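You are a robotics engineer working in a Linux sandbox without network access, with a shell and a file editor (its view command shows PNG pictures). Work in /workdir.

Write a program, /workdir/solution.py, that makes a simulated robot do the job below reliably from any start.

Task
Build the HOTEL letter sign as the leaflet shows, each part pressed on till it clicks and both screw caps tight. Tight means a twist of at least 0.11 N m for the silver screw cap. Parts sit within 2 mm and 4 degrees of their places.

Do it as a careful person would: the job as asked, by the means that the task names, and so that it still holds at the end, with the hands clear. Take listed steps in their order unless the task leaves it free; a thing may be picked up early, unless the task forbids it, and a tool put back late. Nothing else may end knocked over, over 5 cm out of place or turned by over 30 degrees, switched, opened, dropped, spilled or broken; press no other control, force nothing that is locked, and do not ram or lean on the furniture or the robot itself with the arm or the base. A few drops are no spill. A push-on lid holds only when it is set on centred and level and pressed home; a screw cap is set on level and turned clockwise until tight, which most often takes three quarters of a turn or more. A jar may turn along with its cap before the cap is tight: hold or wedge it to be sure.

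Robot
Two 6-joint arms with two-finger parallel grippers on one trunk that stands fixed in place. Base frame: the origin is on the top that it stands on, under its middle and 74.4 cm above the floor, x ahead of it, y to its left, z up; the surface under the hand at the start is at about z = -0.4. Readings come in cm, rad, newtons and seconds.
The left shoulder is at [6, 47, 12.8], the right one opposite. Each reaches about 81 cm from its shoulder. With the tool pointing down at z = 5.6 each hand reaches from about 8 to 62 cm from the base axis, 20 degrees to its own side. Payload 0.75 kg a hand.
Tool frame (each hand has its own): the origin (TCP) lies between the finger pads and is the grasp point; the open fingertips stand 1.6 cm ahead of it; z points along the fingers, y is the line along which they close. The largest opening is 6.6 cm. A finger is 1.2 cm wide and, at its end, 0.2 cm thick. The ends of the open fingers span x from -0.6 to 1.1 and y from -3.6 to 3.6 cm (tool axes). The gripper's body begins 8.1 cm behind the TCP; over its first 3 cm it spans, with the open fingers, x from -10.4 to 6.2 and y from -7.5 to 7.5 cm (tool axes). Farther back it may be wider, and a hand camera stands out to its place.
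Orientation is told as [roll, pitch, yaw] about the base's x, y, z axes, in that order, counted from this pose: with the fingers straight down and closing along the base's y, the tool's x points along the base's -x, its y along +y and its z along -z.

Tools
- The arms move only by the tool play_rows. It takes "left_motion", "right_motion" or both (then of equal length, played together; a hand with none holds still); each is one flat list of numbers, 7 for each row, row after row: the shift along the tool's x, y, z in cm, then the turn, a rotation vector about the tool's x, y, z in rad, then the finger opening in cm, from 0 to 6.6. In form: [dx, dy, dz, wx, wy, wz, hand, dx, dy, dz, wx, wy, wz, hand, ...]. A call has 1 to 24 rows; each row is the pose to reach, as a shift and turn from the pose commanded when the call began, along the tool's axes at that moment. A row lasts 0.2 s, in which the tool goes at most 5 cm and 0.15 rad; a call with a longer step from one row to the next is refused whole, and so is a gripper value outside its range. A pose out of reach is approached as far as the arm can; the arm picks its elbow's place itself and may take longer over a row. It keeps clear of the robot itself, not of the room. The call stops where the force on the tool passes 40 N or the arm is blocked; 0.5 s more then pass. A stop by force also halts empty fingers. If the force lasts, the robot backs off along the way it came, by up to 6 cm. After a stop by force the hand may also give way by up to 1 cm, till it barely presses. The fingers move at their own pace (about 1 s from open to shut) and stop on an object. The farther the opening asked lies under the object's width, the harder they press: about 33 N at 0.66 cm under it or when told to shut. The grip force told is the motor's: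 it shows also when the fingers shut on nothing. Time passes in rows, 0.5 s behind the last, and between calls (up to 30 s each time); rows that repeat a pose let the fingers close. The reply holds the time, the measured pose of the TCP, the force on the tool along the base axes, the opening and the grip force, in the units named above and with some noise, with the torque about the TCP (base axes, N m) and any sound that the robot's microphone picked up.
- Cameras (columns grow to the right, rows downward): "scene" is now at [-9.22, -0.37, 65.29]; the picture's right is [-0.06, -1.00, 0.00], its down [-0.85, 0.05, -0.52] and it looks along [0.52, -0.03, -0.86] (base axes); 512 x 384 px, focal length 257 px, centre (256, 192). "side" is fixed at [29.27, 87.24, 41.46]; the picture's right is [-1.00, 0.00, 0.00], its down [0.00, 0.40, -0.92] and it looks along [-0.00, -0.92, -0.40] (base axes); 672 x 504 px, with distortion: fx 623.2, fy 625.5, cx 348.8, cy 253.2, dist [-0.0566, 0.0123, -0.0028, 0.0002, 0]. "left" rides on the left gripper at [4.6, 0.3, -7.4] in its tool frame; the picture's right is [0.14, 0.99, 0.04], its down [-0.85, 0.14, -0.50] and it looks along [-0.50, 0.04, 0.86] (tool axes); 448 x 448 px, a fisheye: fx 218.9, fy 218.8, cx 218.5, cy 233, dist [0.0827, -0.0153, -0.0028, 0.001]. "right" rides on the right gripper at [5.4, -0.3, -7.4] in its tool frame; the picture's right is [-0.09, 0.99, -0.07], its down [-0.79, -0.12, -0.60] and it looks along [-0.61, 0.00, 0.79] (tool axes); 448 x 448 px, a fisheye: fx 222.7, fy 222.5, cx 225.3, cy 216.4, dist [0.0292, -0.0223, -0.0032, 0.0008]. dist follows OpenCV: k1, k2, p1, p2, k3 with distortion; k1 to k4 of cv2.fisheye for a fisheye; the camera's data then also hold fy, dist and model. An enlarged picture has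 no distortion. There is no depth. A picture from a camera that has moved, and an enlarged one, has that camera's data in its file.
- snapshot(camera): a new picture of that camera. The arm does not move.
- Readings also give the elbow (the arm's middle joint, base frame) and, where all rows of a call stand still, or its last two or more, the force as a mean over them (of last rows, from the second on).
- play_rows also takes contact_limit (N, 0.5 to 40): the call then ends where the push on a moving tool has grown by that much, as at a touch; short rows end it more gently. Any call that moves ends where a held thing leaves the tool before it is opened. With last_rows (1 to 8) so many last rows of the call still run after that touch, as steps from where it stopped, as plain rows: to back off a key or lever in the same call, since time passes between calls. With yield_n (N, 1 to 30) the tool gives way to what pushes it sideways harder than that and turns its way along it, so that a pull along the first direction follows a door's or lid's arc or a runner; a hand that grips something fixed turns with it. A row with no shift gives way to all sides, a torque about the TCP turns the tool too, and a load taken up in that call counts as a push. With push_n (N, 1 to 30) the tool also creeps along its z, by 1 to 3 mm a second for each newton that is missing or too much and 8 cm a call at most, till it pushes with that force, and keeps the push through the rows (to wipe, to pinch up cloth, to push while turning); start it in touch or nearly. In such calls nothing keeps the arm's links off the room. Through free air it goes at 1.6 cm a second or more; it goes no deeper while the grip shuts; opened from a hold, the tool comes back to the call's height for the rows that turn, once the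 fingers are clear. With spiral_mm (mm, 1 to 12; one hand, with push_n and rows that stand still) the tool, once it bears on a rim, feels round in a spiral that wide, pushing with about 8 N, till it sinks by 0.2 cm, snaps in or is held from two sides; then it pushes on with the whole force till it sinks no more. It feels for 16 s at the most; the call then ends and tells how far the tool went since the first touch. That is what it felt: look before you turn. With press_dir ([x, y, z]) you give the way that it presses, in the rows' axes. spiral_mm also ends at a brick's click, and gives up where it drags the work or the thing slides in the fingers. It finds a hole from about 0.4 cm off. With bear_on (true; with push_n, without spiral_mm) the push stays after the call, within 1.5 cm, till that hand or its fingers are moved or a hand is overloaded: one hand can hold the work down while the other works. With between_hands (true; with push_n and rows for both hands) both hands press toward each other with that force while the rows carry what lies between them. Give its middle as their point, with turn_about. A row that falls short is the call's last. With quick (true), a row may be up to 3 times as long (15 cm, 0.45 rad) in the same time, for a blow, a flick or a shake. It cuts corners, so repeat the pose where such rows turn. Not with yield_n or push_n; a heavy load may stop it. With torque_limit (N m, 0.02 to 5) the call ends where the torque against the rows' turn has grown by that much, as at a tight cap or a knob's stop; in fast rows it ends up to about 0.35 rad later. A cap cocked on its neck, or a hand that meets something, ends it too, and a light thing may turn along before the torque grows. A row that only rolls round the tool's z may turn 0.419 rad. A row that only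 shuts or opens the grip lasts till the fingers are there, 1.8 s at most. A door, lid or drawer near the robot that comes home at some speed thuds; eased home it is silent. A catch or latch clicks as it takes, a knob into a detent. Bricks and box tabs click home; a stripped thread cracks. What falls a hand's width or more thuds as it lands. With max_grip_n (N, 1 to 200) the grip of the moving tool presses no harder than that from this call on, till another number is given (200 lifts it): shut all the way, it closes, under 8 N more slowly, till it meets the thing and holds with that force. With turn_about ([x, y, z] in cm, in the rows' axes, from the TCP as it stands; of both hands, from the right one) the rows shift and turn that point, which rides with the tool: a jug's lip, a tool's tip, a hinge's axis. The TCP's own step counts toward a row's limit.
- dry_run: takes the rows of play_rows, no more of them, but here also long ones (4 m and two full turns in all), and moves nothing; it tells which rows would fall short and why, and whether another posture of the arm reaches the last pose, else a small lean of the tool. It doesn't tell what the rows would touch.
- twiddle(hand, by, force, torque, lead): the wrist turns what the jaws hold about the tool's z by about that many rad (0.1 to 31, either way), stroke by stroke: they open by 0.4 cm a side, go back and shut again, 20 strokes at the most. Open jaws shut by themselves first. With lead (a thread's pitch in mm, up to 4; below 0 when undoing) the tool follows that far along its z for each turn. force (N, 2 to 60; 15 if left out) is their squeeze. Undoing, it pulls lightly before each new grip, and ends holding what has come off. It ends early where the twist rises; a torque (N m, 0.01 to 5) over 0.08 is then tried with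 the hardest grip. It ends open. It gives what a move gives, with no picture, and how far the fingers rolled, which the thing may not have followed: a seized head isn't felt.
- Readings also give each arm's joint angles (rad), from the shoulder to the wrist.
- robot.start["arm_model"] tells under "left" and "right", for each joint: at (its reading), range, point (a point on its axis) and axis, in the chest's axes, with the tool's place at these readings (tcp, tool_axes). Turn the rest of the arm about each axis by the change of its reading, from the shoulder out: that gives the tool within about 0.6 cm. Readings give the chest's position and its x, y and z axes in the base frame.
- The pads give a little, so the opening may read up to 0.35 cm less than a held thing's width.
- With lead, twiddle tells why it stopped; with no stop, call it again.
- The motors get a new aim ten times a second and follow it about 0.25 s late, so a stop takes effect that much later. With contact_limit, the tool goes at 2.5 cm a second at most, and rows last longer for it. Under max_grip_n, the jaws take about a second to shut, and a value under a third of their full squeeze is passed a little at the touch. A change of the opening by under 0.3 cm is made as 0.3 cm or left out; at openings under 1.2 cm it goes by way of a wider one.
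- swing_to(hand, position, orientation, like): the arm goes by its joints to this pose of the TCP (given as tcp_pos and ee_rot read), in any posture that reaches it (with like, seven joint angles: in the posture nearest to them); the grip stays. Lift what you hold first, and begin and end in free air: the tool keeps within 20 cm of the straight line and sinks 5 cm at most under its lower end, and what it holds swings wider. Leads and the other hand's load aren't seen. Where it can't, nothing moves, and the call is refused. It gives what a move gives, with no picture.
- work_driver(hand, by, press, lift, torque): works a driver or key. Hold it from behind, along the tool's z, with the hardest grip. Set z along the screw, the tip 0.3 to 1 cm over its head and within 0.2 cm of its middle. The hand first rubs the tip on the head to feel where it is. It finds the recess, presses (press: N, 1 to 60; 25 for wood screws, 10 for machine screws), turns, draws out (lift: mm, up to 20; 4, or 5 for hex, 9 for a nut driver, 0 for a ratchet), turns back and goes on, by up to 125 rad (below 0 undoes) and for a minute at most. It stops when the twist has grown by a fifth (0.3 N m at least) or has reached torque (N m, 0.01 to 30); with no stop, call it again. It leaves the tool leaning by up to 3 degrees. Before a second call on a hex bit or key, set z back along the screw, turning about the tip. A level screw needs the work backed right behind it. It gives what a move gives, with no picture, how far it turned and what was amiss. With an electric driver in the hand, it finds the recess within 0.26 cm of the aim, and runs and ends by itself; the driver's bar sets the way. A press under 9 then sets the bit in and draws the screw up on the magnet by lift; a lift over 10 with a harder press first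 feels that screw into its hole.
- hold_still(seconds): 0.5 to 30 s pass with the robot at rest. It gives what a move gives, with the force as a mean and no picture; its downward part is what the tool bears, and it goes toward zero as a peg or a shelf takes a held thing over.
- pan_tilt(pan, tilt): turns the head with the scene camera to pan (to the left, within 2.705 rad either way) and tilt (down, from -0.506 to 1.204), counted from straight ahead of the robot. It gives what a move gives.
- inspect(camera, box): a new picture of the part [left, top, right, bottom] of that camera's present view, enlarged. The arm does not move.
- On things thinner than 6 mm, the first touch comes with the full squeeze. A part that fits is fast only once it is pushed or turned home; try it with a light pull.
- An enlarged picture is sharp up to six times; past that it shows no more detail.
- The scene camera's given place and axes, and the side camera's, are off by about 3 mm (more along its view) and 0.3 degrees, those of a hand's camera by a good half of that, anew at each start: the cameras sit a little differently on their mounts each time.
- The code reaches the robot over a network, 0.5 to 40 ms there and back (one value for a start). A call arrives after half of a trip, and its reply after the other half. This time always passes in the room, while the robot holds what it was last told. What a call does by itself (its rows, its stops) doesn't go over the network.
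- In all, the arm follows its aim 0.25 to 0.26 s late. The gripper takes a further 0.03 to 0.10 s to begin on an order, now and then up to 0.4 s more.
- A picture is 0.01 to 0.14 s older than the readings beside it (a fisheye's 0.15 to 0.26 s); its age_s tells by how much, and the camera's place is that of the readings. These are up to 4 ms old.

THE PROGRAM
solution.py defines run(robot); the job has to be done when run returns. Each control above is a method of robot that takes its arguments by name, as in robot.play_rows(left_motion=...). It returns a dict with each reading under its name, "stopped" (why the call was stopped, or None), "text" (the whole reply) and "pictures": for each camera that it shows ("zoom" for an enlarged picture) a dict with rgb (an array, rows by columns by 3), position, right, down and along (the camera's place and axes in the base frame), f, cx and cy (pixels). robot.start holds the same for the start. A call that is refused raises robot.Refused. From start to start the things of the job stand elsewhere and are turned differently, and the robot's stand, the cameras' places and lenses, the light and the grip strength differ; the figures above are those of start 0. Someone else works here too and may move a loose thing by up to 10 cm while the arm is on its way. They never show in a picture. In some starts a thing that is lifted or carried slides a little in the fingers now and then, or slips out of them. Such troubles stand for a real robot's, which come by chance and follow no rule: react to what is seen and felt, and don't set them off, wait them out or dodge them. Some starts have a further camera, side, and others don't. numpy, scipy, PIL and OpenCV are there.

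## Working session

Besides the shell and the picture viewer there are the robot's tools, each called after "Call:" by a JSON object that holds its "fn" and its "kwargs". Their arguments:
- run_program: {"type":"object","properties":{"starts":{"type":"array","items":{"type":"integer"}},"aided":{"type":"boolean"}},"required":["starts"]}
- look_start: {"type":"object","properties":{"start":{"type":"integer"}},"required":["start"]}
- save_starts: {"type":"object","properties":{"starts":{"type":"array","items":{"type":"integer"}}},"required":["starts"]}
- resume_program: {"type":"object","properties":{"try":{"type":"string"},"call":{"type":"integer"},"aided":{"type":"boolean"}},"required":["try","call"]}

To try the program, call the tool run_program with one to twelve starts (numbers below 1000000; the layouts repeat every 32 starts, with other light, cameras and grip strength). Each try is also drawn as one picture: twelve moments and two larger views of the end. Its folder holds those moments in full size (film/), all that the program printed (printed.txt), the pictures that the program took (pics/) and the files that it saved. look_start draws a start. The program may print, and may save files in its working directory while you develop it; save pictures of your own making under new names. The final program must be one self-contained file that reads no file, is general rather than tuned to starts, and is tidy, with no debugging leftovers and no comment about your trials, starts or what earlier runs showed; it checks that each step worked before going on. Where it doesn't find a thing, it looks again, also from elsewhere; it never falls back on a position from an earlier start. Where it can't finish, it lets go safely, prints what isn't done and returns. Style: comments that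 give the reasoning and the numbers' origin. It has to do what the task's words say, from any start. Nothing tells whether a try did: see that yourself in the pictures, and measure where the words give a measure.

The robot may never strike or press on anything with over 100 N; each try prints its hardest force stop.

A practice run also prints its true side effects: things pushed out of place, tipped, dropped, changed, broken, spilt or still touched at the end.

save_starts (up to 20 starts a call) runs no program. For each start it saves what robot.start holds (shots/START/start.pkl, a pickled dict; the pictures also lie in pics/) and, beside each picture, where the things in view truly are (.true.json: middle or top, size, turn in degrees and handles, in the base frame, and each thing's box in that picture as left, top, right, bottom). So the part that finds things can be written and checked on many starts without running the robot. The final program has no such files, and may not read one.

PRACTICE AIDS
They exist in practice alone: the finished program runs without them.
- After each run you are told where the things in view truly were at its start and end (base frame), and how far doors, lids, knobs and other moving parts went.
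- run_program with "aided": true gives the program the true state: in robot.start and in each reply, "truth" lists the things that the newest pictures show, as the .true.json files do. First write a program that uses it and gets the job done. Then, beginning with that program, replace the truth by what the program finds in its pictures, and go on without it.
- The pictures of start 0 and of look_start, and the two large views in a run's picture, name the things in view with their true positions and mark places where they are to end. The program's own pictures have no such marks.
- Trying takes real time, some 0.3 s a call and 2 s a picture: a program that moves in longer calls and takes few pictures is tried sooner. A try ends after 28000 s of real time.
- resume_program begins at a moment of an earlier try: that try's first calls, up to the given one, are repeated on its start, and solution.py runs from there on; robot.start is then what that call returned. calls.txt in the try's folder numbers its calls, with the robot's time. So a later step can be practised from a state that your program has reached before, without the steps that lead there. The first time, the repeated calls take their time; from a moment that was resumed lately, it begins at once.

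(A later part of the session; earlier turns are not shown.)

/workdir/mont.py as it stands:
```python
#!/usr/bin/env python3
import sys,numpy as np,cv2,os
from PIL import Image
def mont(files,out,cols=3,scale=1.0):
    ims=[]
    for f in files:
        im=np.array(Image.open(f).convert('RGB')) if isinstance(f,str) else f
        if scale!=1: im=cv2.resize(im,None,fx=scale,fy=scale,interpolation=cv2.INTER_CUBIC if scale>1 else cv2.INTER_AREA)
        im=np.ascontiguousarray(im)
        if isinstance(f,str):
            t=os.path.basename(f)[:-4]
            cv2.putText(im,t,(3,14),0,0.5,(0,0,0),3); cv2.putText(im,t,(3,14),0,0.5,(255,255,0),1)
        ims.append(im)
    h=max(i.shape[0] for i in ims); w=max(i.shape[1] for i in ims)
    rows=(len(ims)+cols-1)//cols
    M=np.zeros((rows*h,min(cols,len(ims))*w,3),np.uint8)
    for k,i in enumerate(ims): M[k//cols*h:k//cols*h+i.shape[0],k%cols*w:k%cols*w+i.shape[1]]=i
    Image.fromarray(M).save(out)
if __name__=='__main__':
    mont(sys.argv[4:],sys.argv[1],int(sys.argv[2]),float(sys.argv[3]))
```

View /workdir/v/a.png

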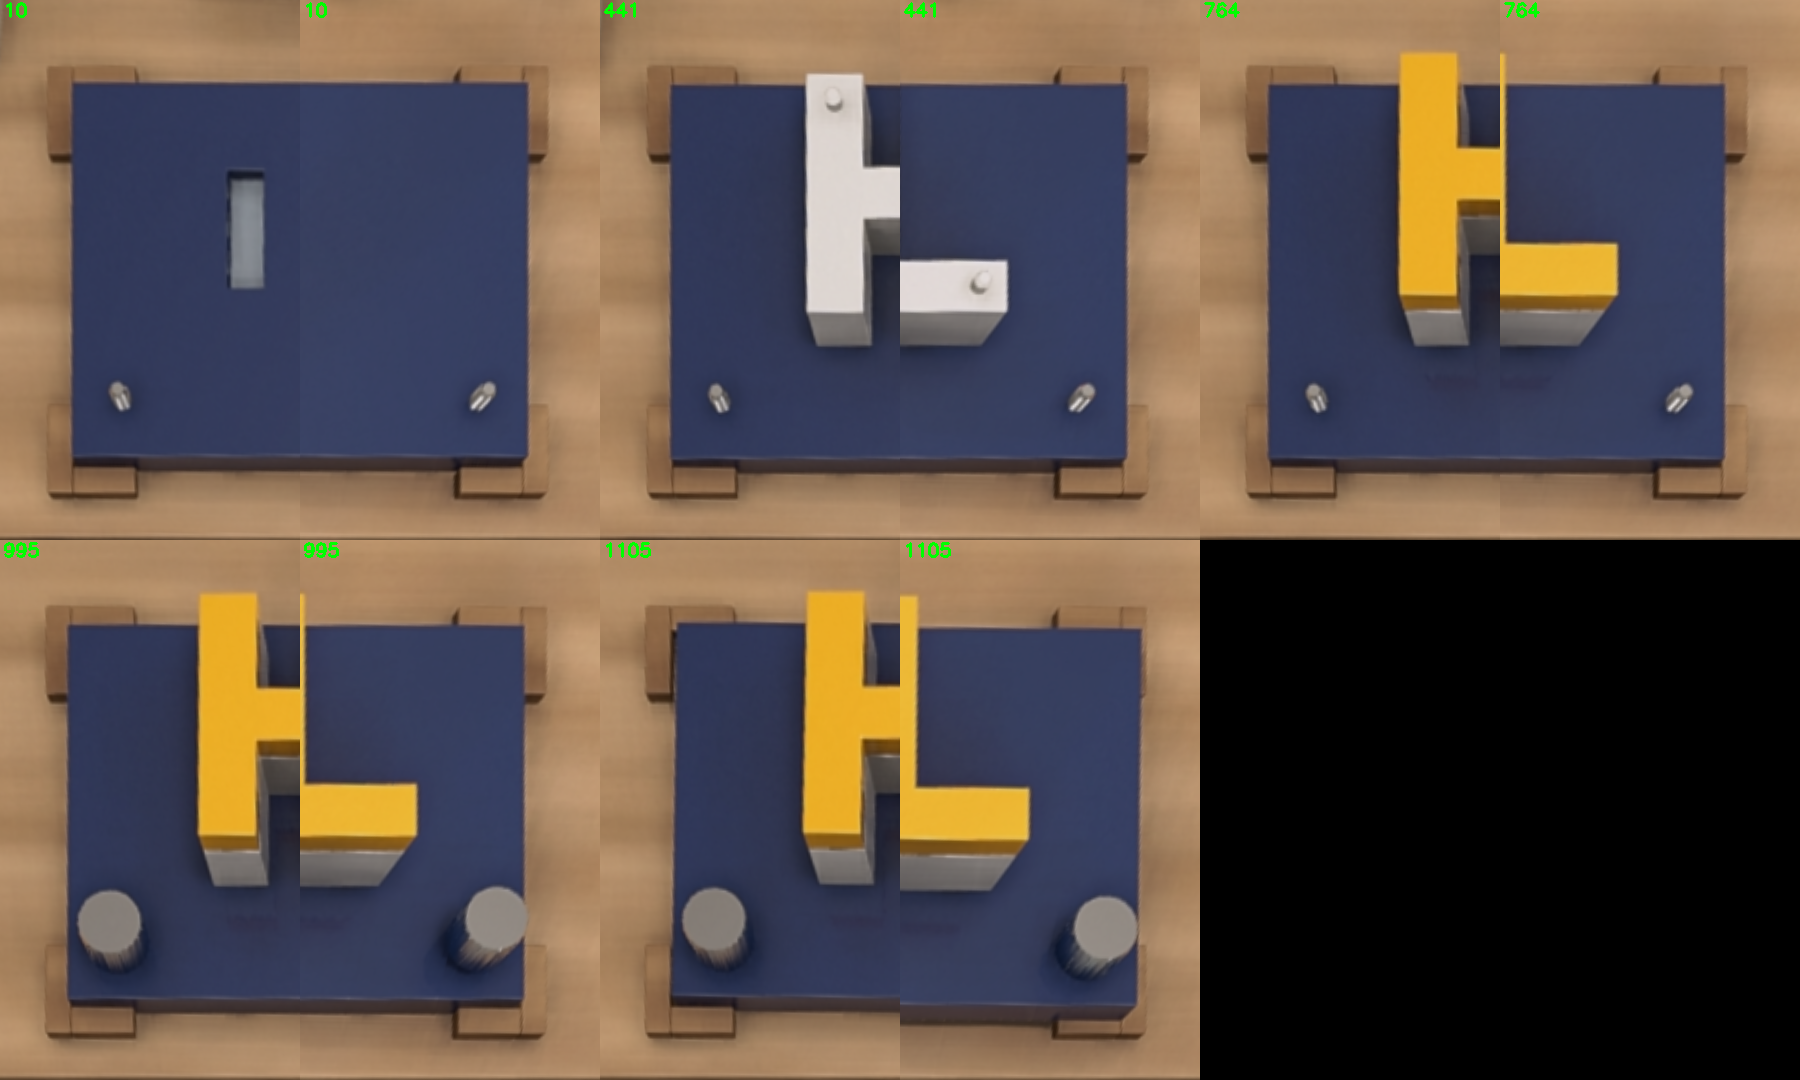

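```bash
cd /workdir; export OMP_NUM_THREADS=1 OPENBLAS_NUM_THREADS=1; python3 -c "
from dev import *
import cv2
ims=[]
for n in (1010,1014,1016,1030,1052,1074,1094,1102):
    im=cv2.cvtColor(cv2.imread('runs/059_start225/pics/%d_right.png'%n),cv2.COLOR_BGR2RGB); cv2.putText(im,str(n),(3,16),0,.6,(0,255,0),2); ims.append(im)
mont(ims,'v/a.png',4,1)
"; cat x/hooks.py; cat dev.py | head -80
```

```text
import time, pickle, traceback
np.set_printoptions(precision=2,suppress=True,linewidth=200)
LOG=open('log.txt','w'); ST=dict(t=0,n=0,w=time.time(),fits=[],tw=[])
def log(*a): _print('%4d'%ST['t'],*a,file=LOG,flush=True)
_print=print
def print(*a):
    log('MISHAP' if a[0].startswith('Try') else 'END',*a[a[0].startswith('Try'):])
    if a[0].startswith('Try'):
        if not isinstance(a[1],Mishap): log(traceback.format_exc())
        if 'v' in ST and 'b' in ST: ST['v'].T=ST['vT']; dump(ST['v'],ST['b'].bench.things(),'mishap')
    else: _print(*a)
def dump(view,bodies,name):
    k=2 if view.rgb.shape[0]<500 else 1
    im=cv2.resize(view.rgb*(.7+.3*view.usable[...,None]),None,fx=k,fy=k,interpolation=cv2.INTER_CUBIC).clip(0,255).astype('u1')
    for u in (view.project(visible_edges(view,bodies,spacing=5)[0])+.5)*k-.5:
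        if 0<=u[0]<im.shape[1]-1 and 0<=u[1]<im.shape[0]-1: im[int(u[1]):int(u[1])+2,int(u[0]):int(u[0])+2]=(255,0,0)
    cv2.imwrite('%03d%s.jpg'%(ST['n'],name),im[...,::-1],[1,85])
def keep(s,view,name):
    v=dict(vars(view)); v['rgb']=np.uint8(v['rgb']); [v.pop(k,0) for k in('field','fit')]
    pickle.dump((v,s.plate.T,s.scale,s.grey,np.packbits(np.uint8(s.cluttered)),[[(p.kind,p.letter,p.T) for p in L] for L in(s.loose,s.seated)]),open(name+'.pkl','wb'))
def hook(cls,name,before=None,after=None):
    f=getattr(cls,name)
    def g(self,*a,**k):
        c=before(self,*a,**k) if before else None
        try: r=f(self,*a,**k)
        except Mishap:
            if name in('stands_out','check_hold','take','hand_over'): after(self,None,c,*a,**k)
            raise
        if after: after(self,r,c,*a,**k)
        return r
    setattr(cls,name,g)
_fb=fit_body
def fit_body(*a):
    f=_fb(*a); ST['fits'].append(f); return f
_rf=refine
def refine(*a):
    ST['last']=_rf(*a); return ST['last']
hook(Calibration,'expect',after=lambda s,r,c,q:ST.update(exp=r[0]))
FIT=lambda:'/'.join('%.2f'%f.score for f in ST['fits'][-2:])
def _note(s,r,c,reply):
    ST['t']=reply['t']
    if reply.get('heard') or reply['stopped']: log('   HEARD' ,reply.get('heard'),reply['stopped'],s.force)
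    ST['tw'].append(s.torque[2])
hook(Arm,'note',after=_note)
hook(Fitter,'__init__',lambda s,*a:ST.update(b=s))
def _look(s,v,c,*a): ST['n']+=1; ST['v']=v; ST['vT']=v.T; ST['fits']=[]; ST['l']='#%d look %.2f/%d %s'%(ST['n'],ST['last'].score,ST['last'].count,gap(ST['exp'],v.T)[:3])
hook(Arm,'look',after=_look)
def _again(s,r,c,view,part):
    if view.fisheye is not None:
        log('  ',ST['l'],'part %.2f'%r[1],gap(part.T,r[0].T),r[0].tops if part.kind=='module' else ''); dump(view,s.things(part)+[r[0],s.mat],'sight')
        keep(s,view,'%03d'%ST['n'])
hook(Bench,'find_again',after=_again)
def _hold(s,r,c):
    log('  ',ST['l'],'hold',FIT(),gap(c,s.arm.hold),'w %.2f'%s.arm.width); v=ST['v']; v.T=s.arm.calibration.poses(s.arm.q)[1]; dump(v,s.bench.things(),'hold')
hook(Fitter,'check_hold',lambda s:s.arm.hold,_hold)
LEAN=lambda T:int(round(180-np.degrees(tilt_of(T))))
hook(Fitter,'take',lambda s,m:log('MOVE',m.part.kind,m.part.letter,m.arm.name,m.part.T[:3,3],'->',m.target[:3,3],'seat' if m.last else 'stage','lean',LEAN(m.part.T@m.grasp),LEAN(m.target@m.grasp),'w %.2f cost %.1f wall %d'%(m.width,m.cost,time.time()-ST['w'])),
     lambda s,r,c,m:log('  ',ST['l'],'took',r,FIT(),'w %.2f'%m.arm.width,'miss',gap(m.part.T@m.grasp,m.arm.T)[:3]))
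hook(Fitter,'insert',lambda s,seat:ST.update(seat=seat))
def OFF():
    b=ST.get('b'); return gap(np.eye(4),inv(ST['seat'])@b.arm.T@b.arm.hold) if 'seat' in ST and b.arm and b.arm.held and norm((b.arm.held.T-ST['seat'])[:3,3])<4 else ''
hook(Arm,'lower',lambda s,d,f:OFF(),lambda s,r,c,d,f:log('   lower',c,OFF(),s.force))
hook(Arm,'push',None,lambda s,r,c,f,a:log('   push %d'%norm(np.array(f))[-1],OFF(),apply(s.T,TIP),s.force))
hook(Arm,'release',lambda s,r=0:r==1.5 and log('   TWIST',np.array(ST['tw'][-12:]),'w %.2f'%s.width))
hook(Fitter,'seen_in_seat',None,lambda s,r,c,p:(log('  ',ST['l'],'STANDS',FIT(),gap(np.eye(4),inv(p.T)@ST['fits'][-1].T)),dump(ST['v'],s.bench.things(),'seated')))
hook(Fitter,'calibrate',None,lambda s,r,c,a:log('calibrated',s.arm.name,ST['l']))
def _search(s,r,c,view,keys=KINDS):
    if keys==KINDS: ST['n']+=1; log('#%d SURVEY missing'%ST['n'],s.missing(),'scale %.3f'%s.scale,s.plate.T[:3,3]); dump(view,s.things(),'survey'); keep(s,view,'%03ds'%ST['n'])
hook(Bench,'search',None,_search)
hook(Fitter,'hand_over',None,lambda s,r,c,p,m:(log('  ',ST['l'],'HANDED',FIT(),'w %.2f'%m.arm.width,m.arm.held and gap(inv(m.grasp),m.arm.hold)),dump(ST['v'],s.bench.things(),'hand')))
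def peek(b,point,half=12,cam='scene'):
    v=View(b.robot.start['pictures'][cam]); v.T=b.camera if cam=='scene' else v.T
    u=v.project(np.array(point)); r=half*v.f[0]/norm(point-v.T[:3,3])
    im=b.robot.inspect(camera=cam,box=[float(x) for x in (u[0]-r,u[1]-.75*r,u[0]+r,u[1]+.75*r)])['pictures']['zoom']['rgb']
    ST['n']+=1; cv2.imwrite('%03dpeek.jpg'%ST['n'],np.uint8(im)[...,::-1]); log('   #%d peek'%ST['n'])
SET=open('settle.txt','w')
hook(Arm,'settle',lambda s,T,*a,**k:ST.update(goal=s.calibration.angles(T),att=0,desc=int('give_up' in k)),lambda s,r,c,*a,**k:(ST.pop('goal'),r>.35 and log('   settle off %.2f'%r)))
def _play(s,r,c,*a,**k):
    if 'goal' in ST: _print(ST['t'],int(s.name=='left'),ST['desc'],ST['att'],*ST['goal'],*(s.aim-s.aim_for(ST['goal'])),*(s.q-ST['goal']),file=SET,flush=True); ST['att']+=1
hook(Arm,'play',None,_play)
_run=run
def run(robot):
    try: _run(robot)
    except Exception: log(traceback.format_exc()); _print('CRASH')
import json,glob,pickle,numpy as np,cv2,os
from PIL import Image
from mont import mont
np.set_printoptions(precision=3,suppress=True,linewidth=170)
def pic(path):
    path=path[:-4] if path.endswith('.png') else path
    d=json.load(open(path+'.json'))
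    for k in('position','right','down','along','dist'):
        if k in d: d[k]=np.array(d[k],float)
    d['rgb']=np.array(Image.open(path+'.png').convert('RGB')); d['path']=path; return d
def truth(start):
    T={}
    for f in sorted(glob.glob(f'/workdir/shots/{start}/pics/*.true.json')):
        for t in json.load(open(f))['things']: T[(t['name'],tuple(t['centre']))]=t
    return list(T.values())
def save(n,im): Image.fromarray(np.clip(im,0,255).astype(np.uint8)).save('/workdir/v/'+n+'.png')
def stitch(tiles):
    cx=max(t['cx'] for t in tiles); cy=max(t['cy'] for t in tiles)
    W=int(max(cx-t['cx'] for t in tiles))+512; H=int(max(cy-t['cy'] for t in tiles))+384
    acc=np.zeros((H,W,4),np.float32)
    for t in tiles:
        M=np.float32([[1,0,cx-t['cx']],[0,1,cy-t['cy']]])
        acc+=cv2.warpAffine(np.dstack([t['rgb'],np.ones((384,512))]).astype(np.float32),M,(W,H))
    d=dict(tiles[0]); d.update(cx=cx,cy=cy,rgb=(acc[...,:3]/np.maximum(acc[...,3:],1e-6)).astype(np.uint8)); return d
def load(*names):
    return '\n'.join(open(f).read() for f in sorted(glob.glob('/workdir/src/*.py')) if not names or os.path.basename(f)[0] in names)
def draw(view,pts,k=2,im=None,col=(255,0,0)):
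    if im is None: im=cv2.resize(view.rgb,None,fx=k,fy=k,interpolation=cv2.INTER_CUBIC).clip(0,255).astype('u1')
    for u in (view.project(pts)+.5)*k-.5:
        if 0<=u[0]<im.shape[1]-1 and 0<=u[1]<im.shape[0]-1: im[int(u[1]):int(u[1])+2,int(u[0]):int(u[0])+2]=col
    return im
def surveys():
    for d in sorted(glob.glob('/workdir/runs/00[45]_*')):
        if d.endswith('005_start0'): continue
        yield int(d.split('start')[1]),[pic(f) for f in sorted(glob.glob(d+'/pics/*zoom.png'))[:8]]
def restore(f,G):
    v,T,k,grey,cl,(L,S)=pickle.load(open(f,'rb')); w=G['View'].__new__(G['View']); vars(w).update(v); w.rgb=np.float32(w.rgb)
    Body,Relief=G['Body'],G['Relief']; b=G['Bench'].__new__(G['Bench']); key=round(k,6)
    if key not in restore.c:
        sh=G['kit_shapes'](k); room=G['surroundings'](T,k); restore.c[key]=(sh,room,Relief(-9,[Body(sh['mat',''],T,'mat')]+room).heights)
    b.shapes,b.room,b.floor=restore.c[key]; b.scale=k; b.grey=grey; b.refuted=[]; b.plate=Body(b.shapes['plate',''],T,'plate'); b.mat=Body(b.shapes['mat',''],T,'mat'); b.level=T[2,3]-1.1*k
    b.cluttered=np.unpackbits(cl).reshape(680,1120); b.loose,b.seated=[[Body(b.shapes[a,c],P,a,c) for a,c,P in X] for X in(L,S)]
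    for p in b.seated:
        x=G['apply'](G['inv'](T),p.T[:3,3])[0]; p.fast=True; p.seat=0 if p.kind=='bar' else int(x>0) if p.kind=='cap' else int(round(x/7.8/k))+2
    s0=os.path.dirname(f)+'/001s.pkl'
    if s0 not in restore.c:
        w0=G['View'].__new__(G['View']); vars(w0).update(pickle.load(open(s0,'rb'))[0]); w0.rgb=np.float32(w0.rgb)
        restore.c[s0]=G['grey_patches'](w0,grey)
    b.patches,b.colours=restore.c[s0]
    return b,w
restore.c={}
```

View /workdir/v/a.png

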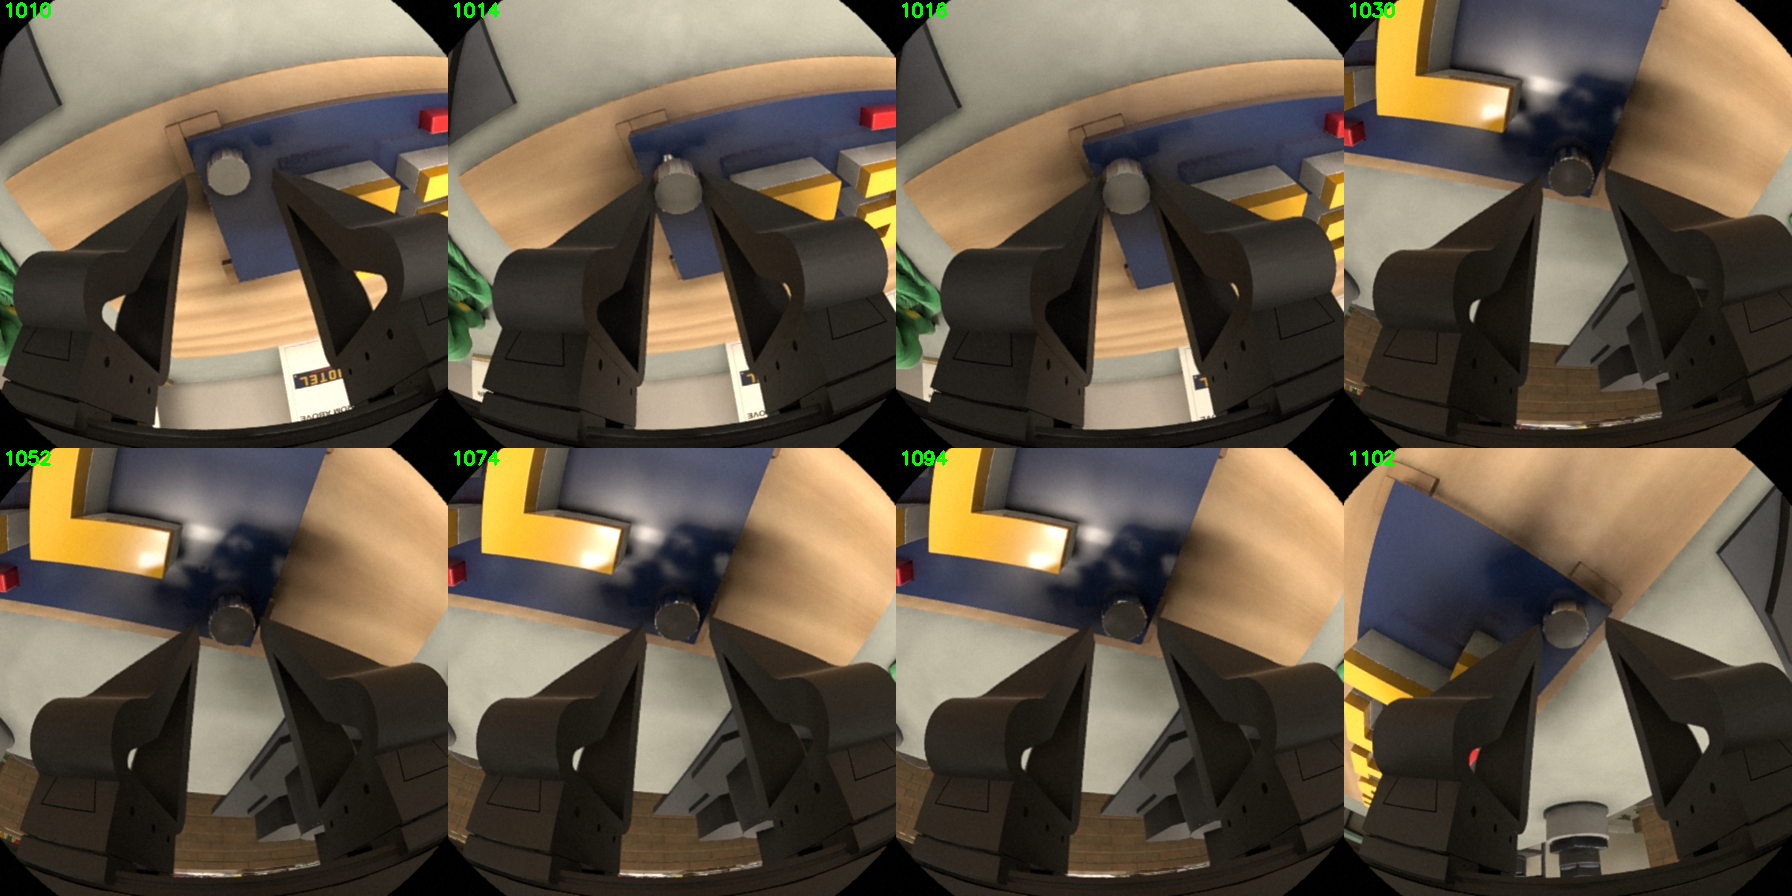

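```bash
cd /workdir; export OMP_NUM_THREADS=1 OPENBLAS_NUM_THREADS=1; python3 -c "
from dev import *
import cv2
ims=[]
for n in (980,982,988,1008,1010,1014,1016,1030):
    im=cv2.cvtColor(cv2.imread('runs/059_start225/pics/%d_right.png'%n),cv2.COLOR_BGR2RGB); im=cv2.resize(im[80:305,120:345],None,fx=2,fy=2,interpolation=cv2.INTER_CUBIC); cv2.putText(im,str(n),(3,16),0,.6,(0,255,0),2); ims.append(im)
mont(ims,'v/a.png',4,1)
"; sed -n 915,936p runs/059_start225/calls.txt; cat src/h_plan.py
```

```text
915 1630.5 s snapshot
916 1633.4 s play_rows
917 1635.3 s play_rows
918 1636.5 s play_rows
919 1637.8 s play_rows
920 1643.2 s play_rows
921 1647.9 s play_rows
922 1647.9 s snapshot
923 1651.2 s play_rows
924 1651.2 s snapshot
925 1654.1 s play_rows
926 1656.0 s play_rows
927 1657.9 s play_rows
928 1659.0 s play_rows
929 1662.0 s play_rows
930 1662.0 s snapshot
931 1663.6 s play_rows
932 1664.7 s play_rows
933 1665.8 s play_rows
934 1666.5 s swing_to
935 1669.1 s play_rows
936 1669.1 s snapshot


# --------------------------------------------------------------------------
# Planning grasps. A part that no single grasp brings to its seat, because it
# lies on its side or on the other arm's half, is set down and taken anew.
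# --------------------------------------------------------------------------

SLACK = 0.8                                        # how much wider than the part the fingers open
REGRASP_COST = 2.5                                 # on the scale of Grasps.costs
EARLY_RELEASE = 0.35                               # a brick let go this far from upright rights itself


def seats_of(bench, kind, i):
    """Where the i-th part of a kind belongs: all poses that look alike."""
    s, base = SIZE, bench.plate
    if kind == "face":
        base = next((part for part in bench.seated if (part.kind, part.seat) == ("block", i)), None)
    place = dict(module=(slot_x(i), s["row_y"], s["module_z"] / 2 - s["slot_z"]),
                 block=((i - 2) * s["pitch"], s["row_y"], s["block_z"] / 2),
                 face=(0, 0, (s["block_z"] + s["face_z"]) / 2),
                 bar=(0, s["groove_y"], s["bar_z"] / 2 - s["groove_z"]),
                 cap=((2 * i - 1) * s["stud_x"], s["stud_y"], s["cap_z"] / 2))[kind]
    ways = 8 if kind == "cap" else 1 if kind in ("block", "face") and LETTERS[i] in "TEL" else 2
    return [base.T @ flat(*np.multiply(place, bench.scale), np.pi * (2 * k / ways + (kind == "bar") / 2))
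            for k in range(ways) if base]


def pinches(kind, letter):
    """Pairs of faces to grip: the middle's x and y, the direction between them, their distance."""
    s, (X, Y, Z) = SIZE, np.eye(3)
    if kind == "cap":
        return [(0, 0, x * X + y * Y, 2 * s["cap_r"]) for x, y in circle(0, 0, 1, 18)[:9]]
    if kind == "module":
        return ([(0, 0, Y, 2 * s["module_y"]), (0, 0, Z, s["module_z"])]
                + [(0, y, X, 2 * s["module_x"]) for y in (-1.1, 0, 1.1)])
    if kind == "bar":
        return [(0, y, way, width) for y in (-6.2, -2.2, 2.2, 6.2)
                for way, width in ((X, 2 * s["bar_x"]), (Z, s["bar_z"]))]
    stem, beam, wide = s["stem"], s["beam"], 2 * s["letter_x"]
    x, y = (wide - stem) / 2, s["letter_y"] - beam / 2
    return dict(
        H=[(0, k, X, wide) for k in (-y, 0, y)] + [(j, k, X, stem) for j in (-x, x) for k in (-2.5, 2.5)]
        + [(0, 0, Y, beam)],
        O=[(0, k, X, wide) for k in (-1.6, 0, 1.6)] + [(j, 0, X, stem) for j in (-x, x)]
        + [(0, k, Y, beam) for k in (-y, y)],
        T=[(0, 0, X, stem), (0, -2.5, X, stem), (0, y, X, wide), (-2.2, y, Y, beam), (2.2, y, Y, beam)],
        E=[((s["e_beam"] - wide / 2) / 2, 0, X, s["e_beam"] + wide / 2), (0, y, X, wide), (0, -y, X, wide)]
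        + [(0.7, k, Y, beam) for k in (-y, 0, y)],
        L=[(-x, -0.4, X, stem), (-x, 2.5, X, stem), (0, -y, X, wide), (0.7, -y, Y, beam)])[letter]


@functools.lru_cache(None)
class Grasps:
    """All ways to hold a shape: each pinch, from all round its closing axis, at two depths."""

    # How far the fingertips reach past the part's middle. They have to stay
    # some 3 mm above what the part lies on or sinks into.
    DEPTHS = dict(module=(-0.1, -0.28), block=(0.1, -0.45), face=(0.15, 0.0), bar=(0.05, -0.15),
                  cap=(0.1, -0.2))

    def __init__(self, shape, kind, letter, scale):
        # A cap is to be turned, so it is held near the tool's axis.
        tip, rows = TIP - (0.1 * (kind == "cap"), 0, 0), []
        for x, y, way, width in pinches(kind, letter):
            middle, width = scale * np.array([x, y, 0]), scale * width
            ends, rest = hand_points(width + SLACK)
            first = -UP if way[2] == 0 else np.cross(way, (0, 1, 0))
            for angle, closing, (shallow, depth) in itertools.product(
                    np.radians(np.arange(0, 360, 10)), (way, -way), enumerate(self.DEPTHS[kind])):
                ahead = apply(pose(turn=angle * way), first)
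                G = pose(middle + depth * ahead, np.c_[np.cross(closing, ahead), closing, ahead]) @ pose(-tip)
                room = shape.distance(apply(G, ends)).min()
                if room > 0.1 and shape.distance(apply(G, rest)).min() > 1:
                    out_of_view = apply(inv(G), shape.corners)[:, 0].max() > 8.5
                    rows.append((G, width, norm(middle), 0.3 * (shallow + out_of_view) + ramp(room, 0.3, 0.1),
                                 apply(G, ends), apply(G, rest)))
        self.kind = kind
        self.poses, self.widths, self.offsets, self.flaws, self.ends, self.rest = map(np.array, zip(*rows))

    def costs(self, T, relief, arms, seating=False):
        """How awkward each arm and grasp is with the part at T; infinite if impossible."""
        tools = T @ self.poses
        lean = np.arccos(np.clip(-tools[:, 2, 2], -1, 1))
        costs, some = np.full((len(arms), len(tools)), np.inf), lean < 1.2
        for cost, arm in zip(costs, arms):
            cost[some] = arm.chain.strain(tools[some])
            for shunned in arm.shunned:
                cost += 1.5 * ramp(norm(((tools - shunned) * [6, 6, 6, 1]).reshape(-1, 16)), 8, 3)
        some = np.isfinite(costs).any(0)
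        ends, rest = apply(T, self.ends[some]), apply(T, self.rest[some])
        blocked = (relief.headroom(ends, 0.125) < 0.2) | (relief.headroom(rest, 1.25) < 0.6)
        costs[:, some] += (np.where(blocked, np.inf, 0) + 0.6 * (relief.headroom(ends, 0.375) < 0.2)
                           + ramp(relief.headroom(rest, 2.5), 2.5, 0.5))
        if seating:
            # A leaning hand is pushed aside as it bears down; a part held off its
            # middle tips, and a module held by its ends rolls.
            costs += 50 * lean ** 2 + 0.45 * self.offsets + (self.kind == "module") * (self.widths > 3)
            costs[:, (lean > 0.1) & (self.kind == "cap")] = np.inf
        return costs + self.flaws + 1.5 * lean ** 2 + 0.15 * self.offsets


def stable_turns(shape):
    """The ways a shape can stand, each with its height as a multiple of its footing."""
    for side in SIDES:
        corners = apply(side, shape.corners)
        foot = corners[corners[:, 2] < corners[:, 2].min() + 0.01]
        footing = min(foot[:, :2].max(0).min(), -foot[:, :2].min(0).max())
        if -foot[0, 2] < 9 * footing:
            yield side, -foot[0, 2] / footing


def free_places(part, relief, level):
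    """Poses on flat, free ground, mostly between the arms, with a cost for tall ones."""
    rng, places = np.random.default_rng(0), []
    ways = list(stable_turns(part.shape))
    for side, tallness in ways[:1] if tilt_of(part.T) < 0.7 else ways:
        half = abs(apply(side, part.shape.corners)).max(0)
        patch = np.mgrid[-1:1:12j, -1:1:12j, 0:1].reshape(3, -1).T * (half + 0.6)
        found = []
        for x, y, yaw in rng.uniform((8, -1, -np.pi), (50, 1, np.pi), (3000, 3)):
            T = flat(x, 10 * y + 25 * y ** 5, 0, yaw)  # two thirds of them within 10 cm of the middle
            heights = relief.under(apply(T, patch))
            if np.ptp(heights) < 0.05 and heights[0] < level + 1.5:
                found.append((raised(T, heights[0] + half[2]) @ side, 8 * ramp(tallness, 1.5, 3)))
                if len(found) == (200 if tilt_of(part.T) < 0.7 else 70):
                    break
        places += found
    return places


Move = collections.namedtuple("Move", "part arm grasp width target last cost")


def opening_for(move, relief):
    """An opening that leaves the fingers as much room on their outside as on their inside."""
    slack = SLACK
    while slack < 1.8:
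        ends = apply(move.grasp, hand_points(move.width + 2 * slack - 0.4)[0])
        if (move.part.shape.distance(ends).min() < 0.1
                or relief.headroom(apply(move.part.T, ends), 0.125) < 0.15):
            break
        slack += 0.2
    return min(move.width + slack, WIDEST)


def pressing_pose(arm, part, seat, scale):
    """The upright hand with its fingertips on top of a seated part: strain, pose, opening."""
    # The two tips press on either side of the part's middle, clear of a block's pegs.
    # Even on a module they are apart: pressed 2 mm off its middle, it tips and doesn't click.
    x = SIZE["letter_x"] - SIZE["stem"] / 2
    spots = dict(H=((-x, 0), (x, 0)), O=((-x, 0), (x, 0)), E=((-x, 0), (1.05, 0)), L=((-1.4, 1.9), (0.85, -2.85)))
    a, b = scale * np.array(spots.get(part.letter, ((-0.27, 0), (0.27, 0))))
    top = seat @ flat(*(a + b) / 2, part.shape.half[2], np.arctan2(*(b - a)[::-1]))
    poses = np.array([top @ pose(turn=spun("z", yaw) @ DOWN) @ pose(-TIP) for yaw in (-np.pi / 2, np.pi / 2)])
    strain = arm.chain.strain(poses)
    return strain.min(), poses[strain.argmin()], norm(b - a)


def seating_costs(bench, arms, part, seats, relief):
    """For each seat pose, arm and grasp. The arm has to be able to press there, too."""
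    grasps = Grasps(part.shape, part.kind, part.letter, bench.scale)
    strain = [[2 * pressing_pose(arm, part, seats[0], bench.scale)[0]] for arm in arms]
    return np.array([grasps.costs(T, relief, arms, True) for T in seats]) + strain


def direct_cost(bench, arms, part, seats):
    grasps, relief = Grasps(part.shape, part.kind, part.letter, bench.scale), bench.relief(part)
    return (grasps.costs(part.T, relief, arms) + seating_costs(bench, arms, part, seats, relief)).min()


def plan(bench, arms, part, seats, take=None):
    """The first move, if any, on a part's cheapest way to its seat or, with no seat, aside."""
    grasps, relief = Grasps(part.shape, part.kind, part.letter, bench.scale), bench.relief(part)
    take = grasps.costs(part.T, relief, arms) if take is None else take
    if seats:
        targets, onward = list(seats), seating_costs(bench, arms, part, seats, relief)
    else:
        targets = [T for T, tall in free_places(part, relief, bench.level) if not tall
                   and bench.plate.distance(T[:3, 3]) > 4 and norm((T - part.T)[:3, 3]) > 8]
        # Chance has a say, so that a part doesn't go to and fro between two bad places.
        onward = np.reshape([grasps.costs(T, relief, arms) + np.random.rand() for T in targets],
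                            (-1, *take.shape))
    if not targets:
        return []
    if seats and (take + onward).min() > REGRASP_COST:
        puts, retakes = [], []
        for T, extra in free_places(part, relief, bench.level):
            retake = grasps.costs(T, relief, arms)
            rolls = part.kind == "module" and abs(T[2, 2]) > 0.9 > abs(part.T[2, 2]) + 0.2
            for angle in (0, -EARLY_RELEASE, EARLY_RELEASE) if rolls else (0,):
                early = T @ pose(turn=(0, angle, 0))
                targets.append(raised(early, 0.25 * bool(angle) - relief.headroom(apply(early, part.shape.corners))))
                puts.append(grasps.costs(targets[-1], relief, arms) + 0.4 if angle else retake)
                retakes.append(retake + extra + REGRASP_COST)
        # Each round allows for one more setting down on the way.
        finish = onward
        for _ in range(3 if puts else 0):
            rest = (np.array(retakes) + onward.min(0)).min((1, 2), keepdims=True)
            onward = np.vstack([finish, puts + rest])
    total = take + onward
    k, a, g = np.unravel_index(total.argmin(), total.shape)
    if np.isfinite(total[k, a, g]):
        return [Move(part, arms[a], grasps.poses[g], grasps.widths[g], targets[k], k < len(seats), total.min())]
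    return []


def plan_hand_over(bench, arms, part, seats):
    """The two moves that roll a bar by a quarter turn: one hand passes it to the other,
    each leaning 45 degrees to its own side. One hand alone can't lean far enough."""
    grasps, relief = Grasps(part.shape, part.kind, part.letter, bench.scale), bench.relief(part)
    take, by_end, options = grasps.costs(part.T, relief, arms), grasps.offsets > 4, []
    for x, yaw, quarters in itertools.product((34, 42), (-np.pi / 2, np.pi / 2), range(4)):
        T = rolled(flat(x, 0, 0, yaw), quarters + 0.5)
        T = raised(T, 3 - relief.headroom(part.at(T).points(), 2.5))
        there = grasps.costs(T, relief, arms)
        there[np.outer((1, -1), (T @ grasps.poses)[:, 1, 2]) > -0.6] = np.inf
        for a, arm in enumerate(arms):
            # One hand holds an end, if possible the first. The second doesn't come from underneath.
            first = take[a] + there[a] + 3 * ~by_end
            g = first.argmin()
            second = np.where((by_end != by_end[g]) & (grasps.poses[:, 2, 2] < 0.5), there, np.inf)
            second[a] = np.inf
            options.append((Move(part, arm, grasps.poses[g], grasps.widths[g], T, False,
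                                 first[g] + second.min()), second))
    first, second = min(options, key=lambda option: option[0].cost)
    if not np.isfinite(first.cost):
        return []
    then = plan(bench, arms, part, seats, second) or plan(bench, arms, part, [], second)
    return then and [first, *then]


def in_the_way(bench, arms, part):
    """The loose parts that the hand would come near in taking a part, by the easiest grasp first."""
    grasps = Grasps(part.shape, part.kind, part.letter, bench.scale)
    costs = grasps.costs(part.T, Relief(bench.floor, bench.sign()), arms).min(0)
    for g in np.argsort(costs)[:np.isfinite(costs).sum()]:
        hand = apply(part.T, np.vstack([grasps.ends[g], grasps.rest[g]]))
        gaps = {other: other.distance(hand).min() for other in bench.loose}
        yield from (other for other in sorted(gaps, key=gaps.get) if gaps[other] < 1.5)


def next_moves(bench, arms, part, seats):
    """The moves up to the next letting go; none if there is no way."""
    if part.kind == "bar" and seats:
        # Its top and its bottom look alike: until a press has told, either may be the top.
        ways = [rolled(part.T, quarters) for quarters in ((0,) if part.tops[0] else (0, 2))]
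        for part.T in sorted(ways, key=tilt_of):
            moves = (plan if tilt_of(part.T) < np.pi / 4 else plan_hand_over)(bench, arms, part, seats)
            if moves:
                break
    else:
        moves = plan(bench, arms, part, seats)
    if not moves:
        # A part that is hemmed in is moved aside, or else what is in the way.
        for other in dict.fromkeys([part, *in_the_way(bench, arms, part)]):
            moves = moves or plan(bench, arms, other, [])
    return moves
```

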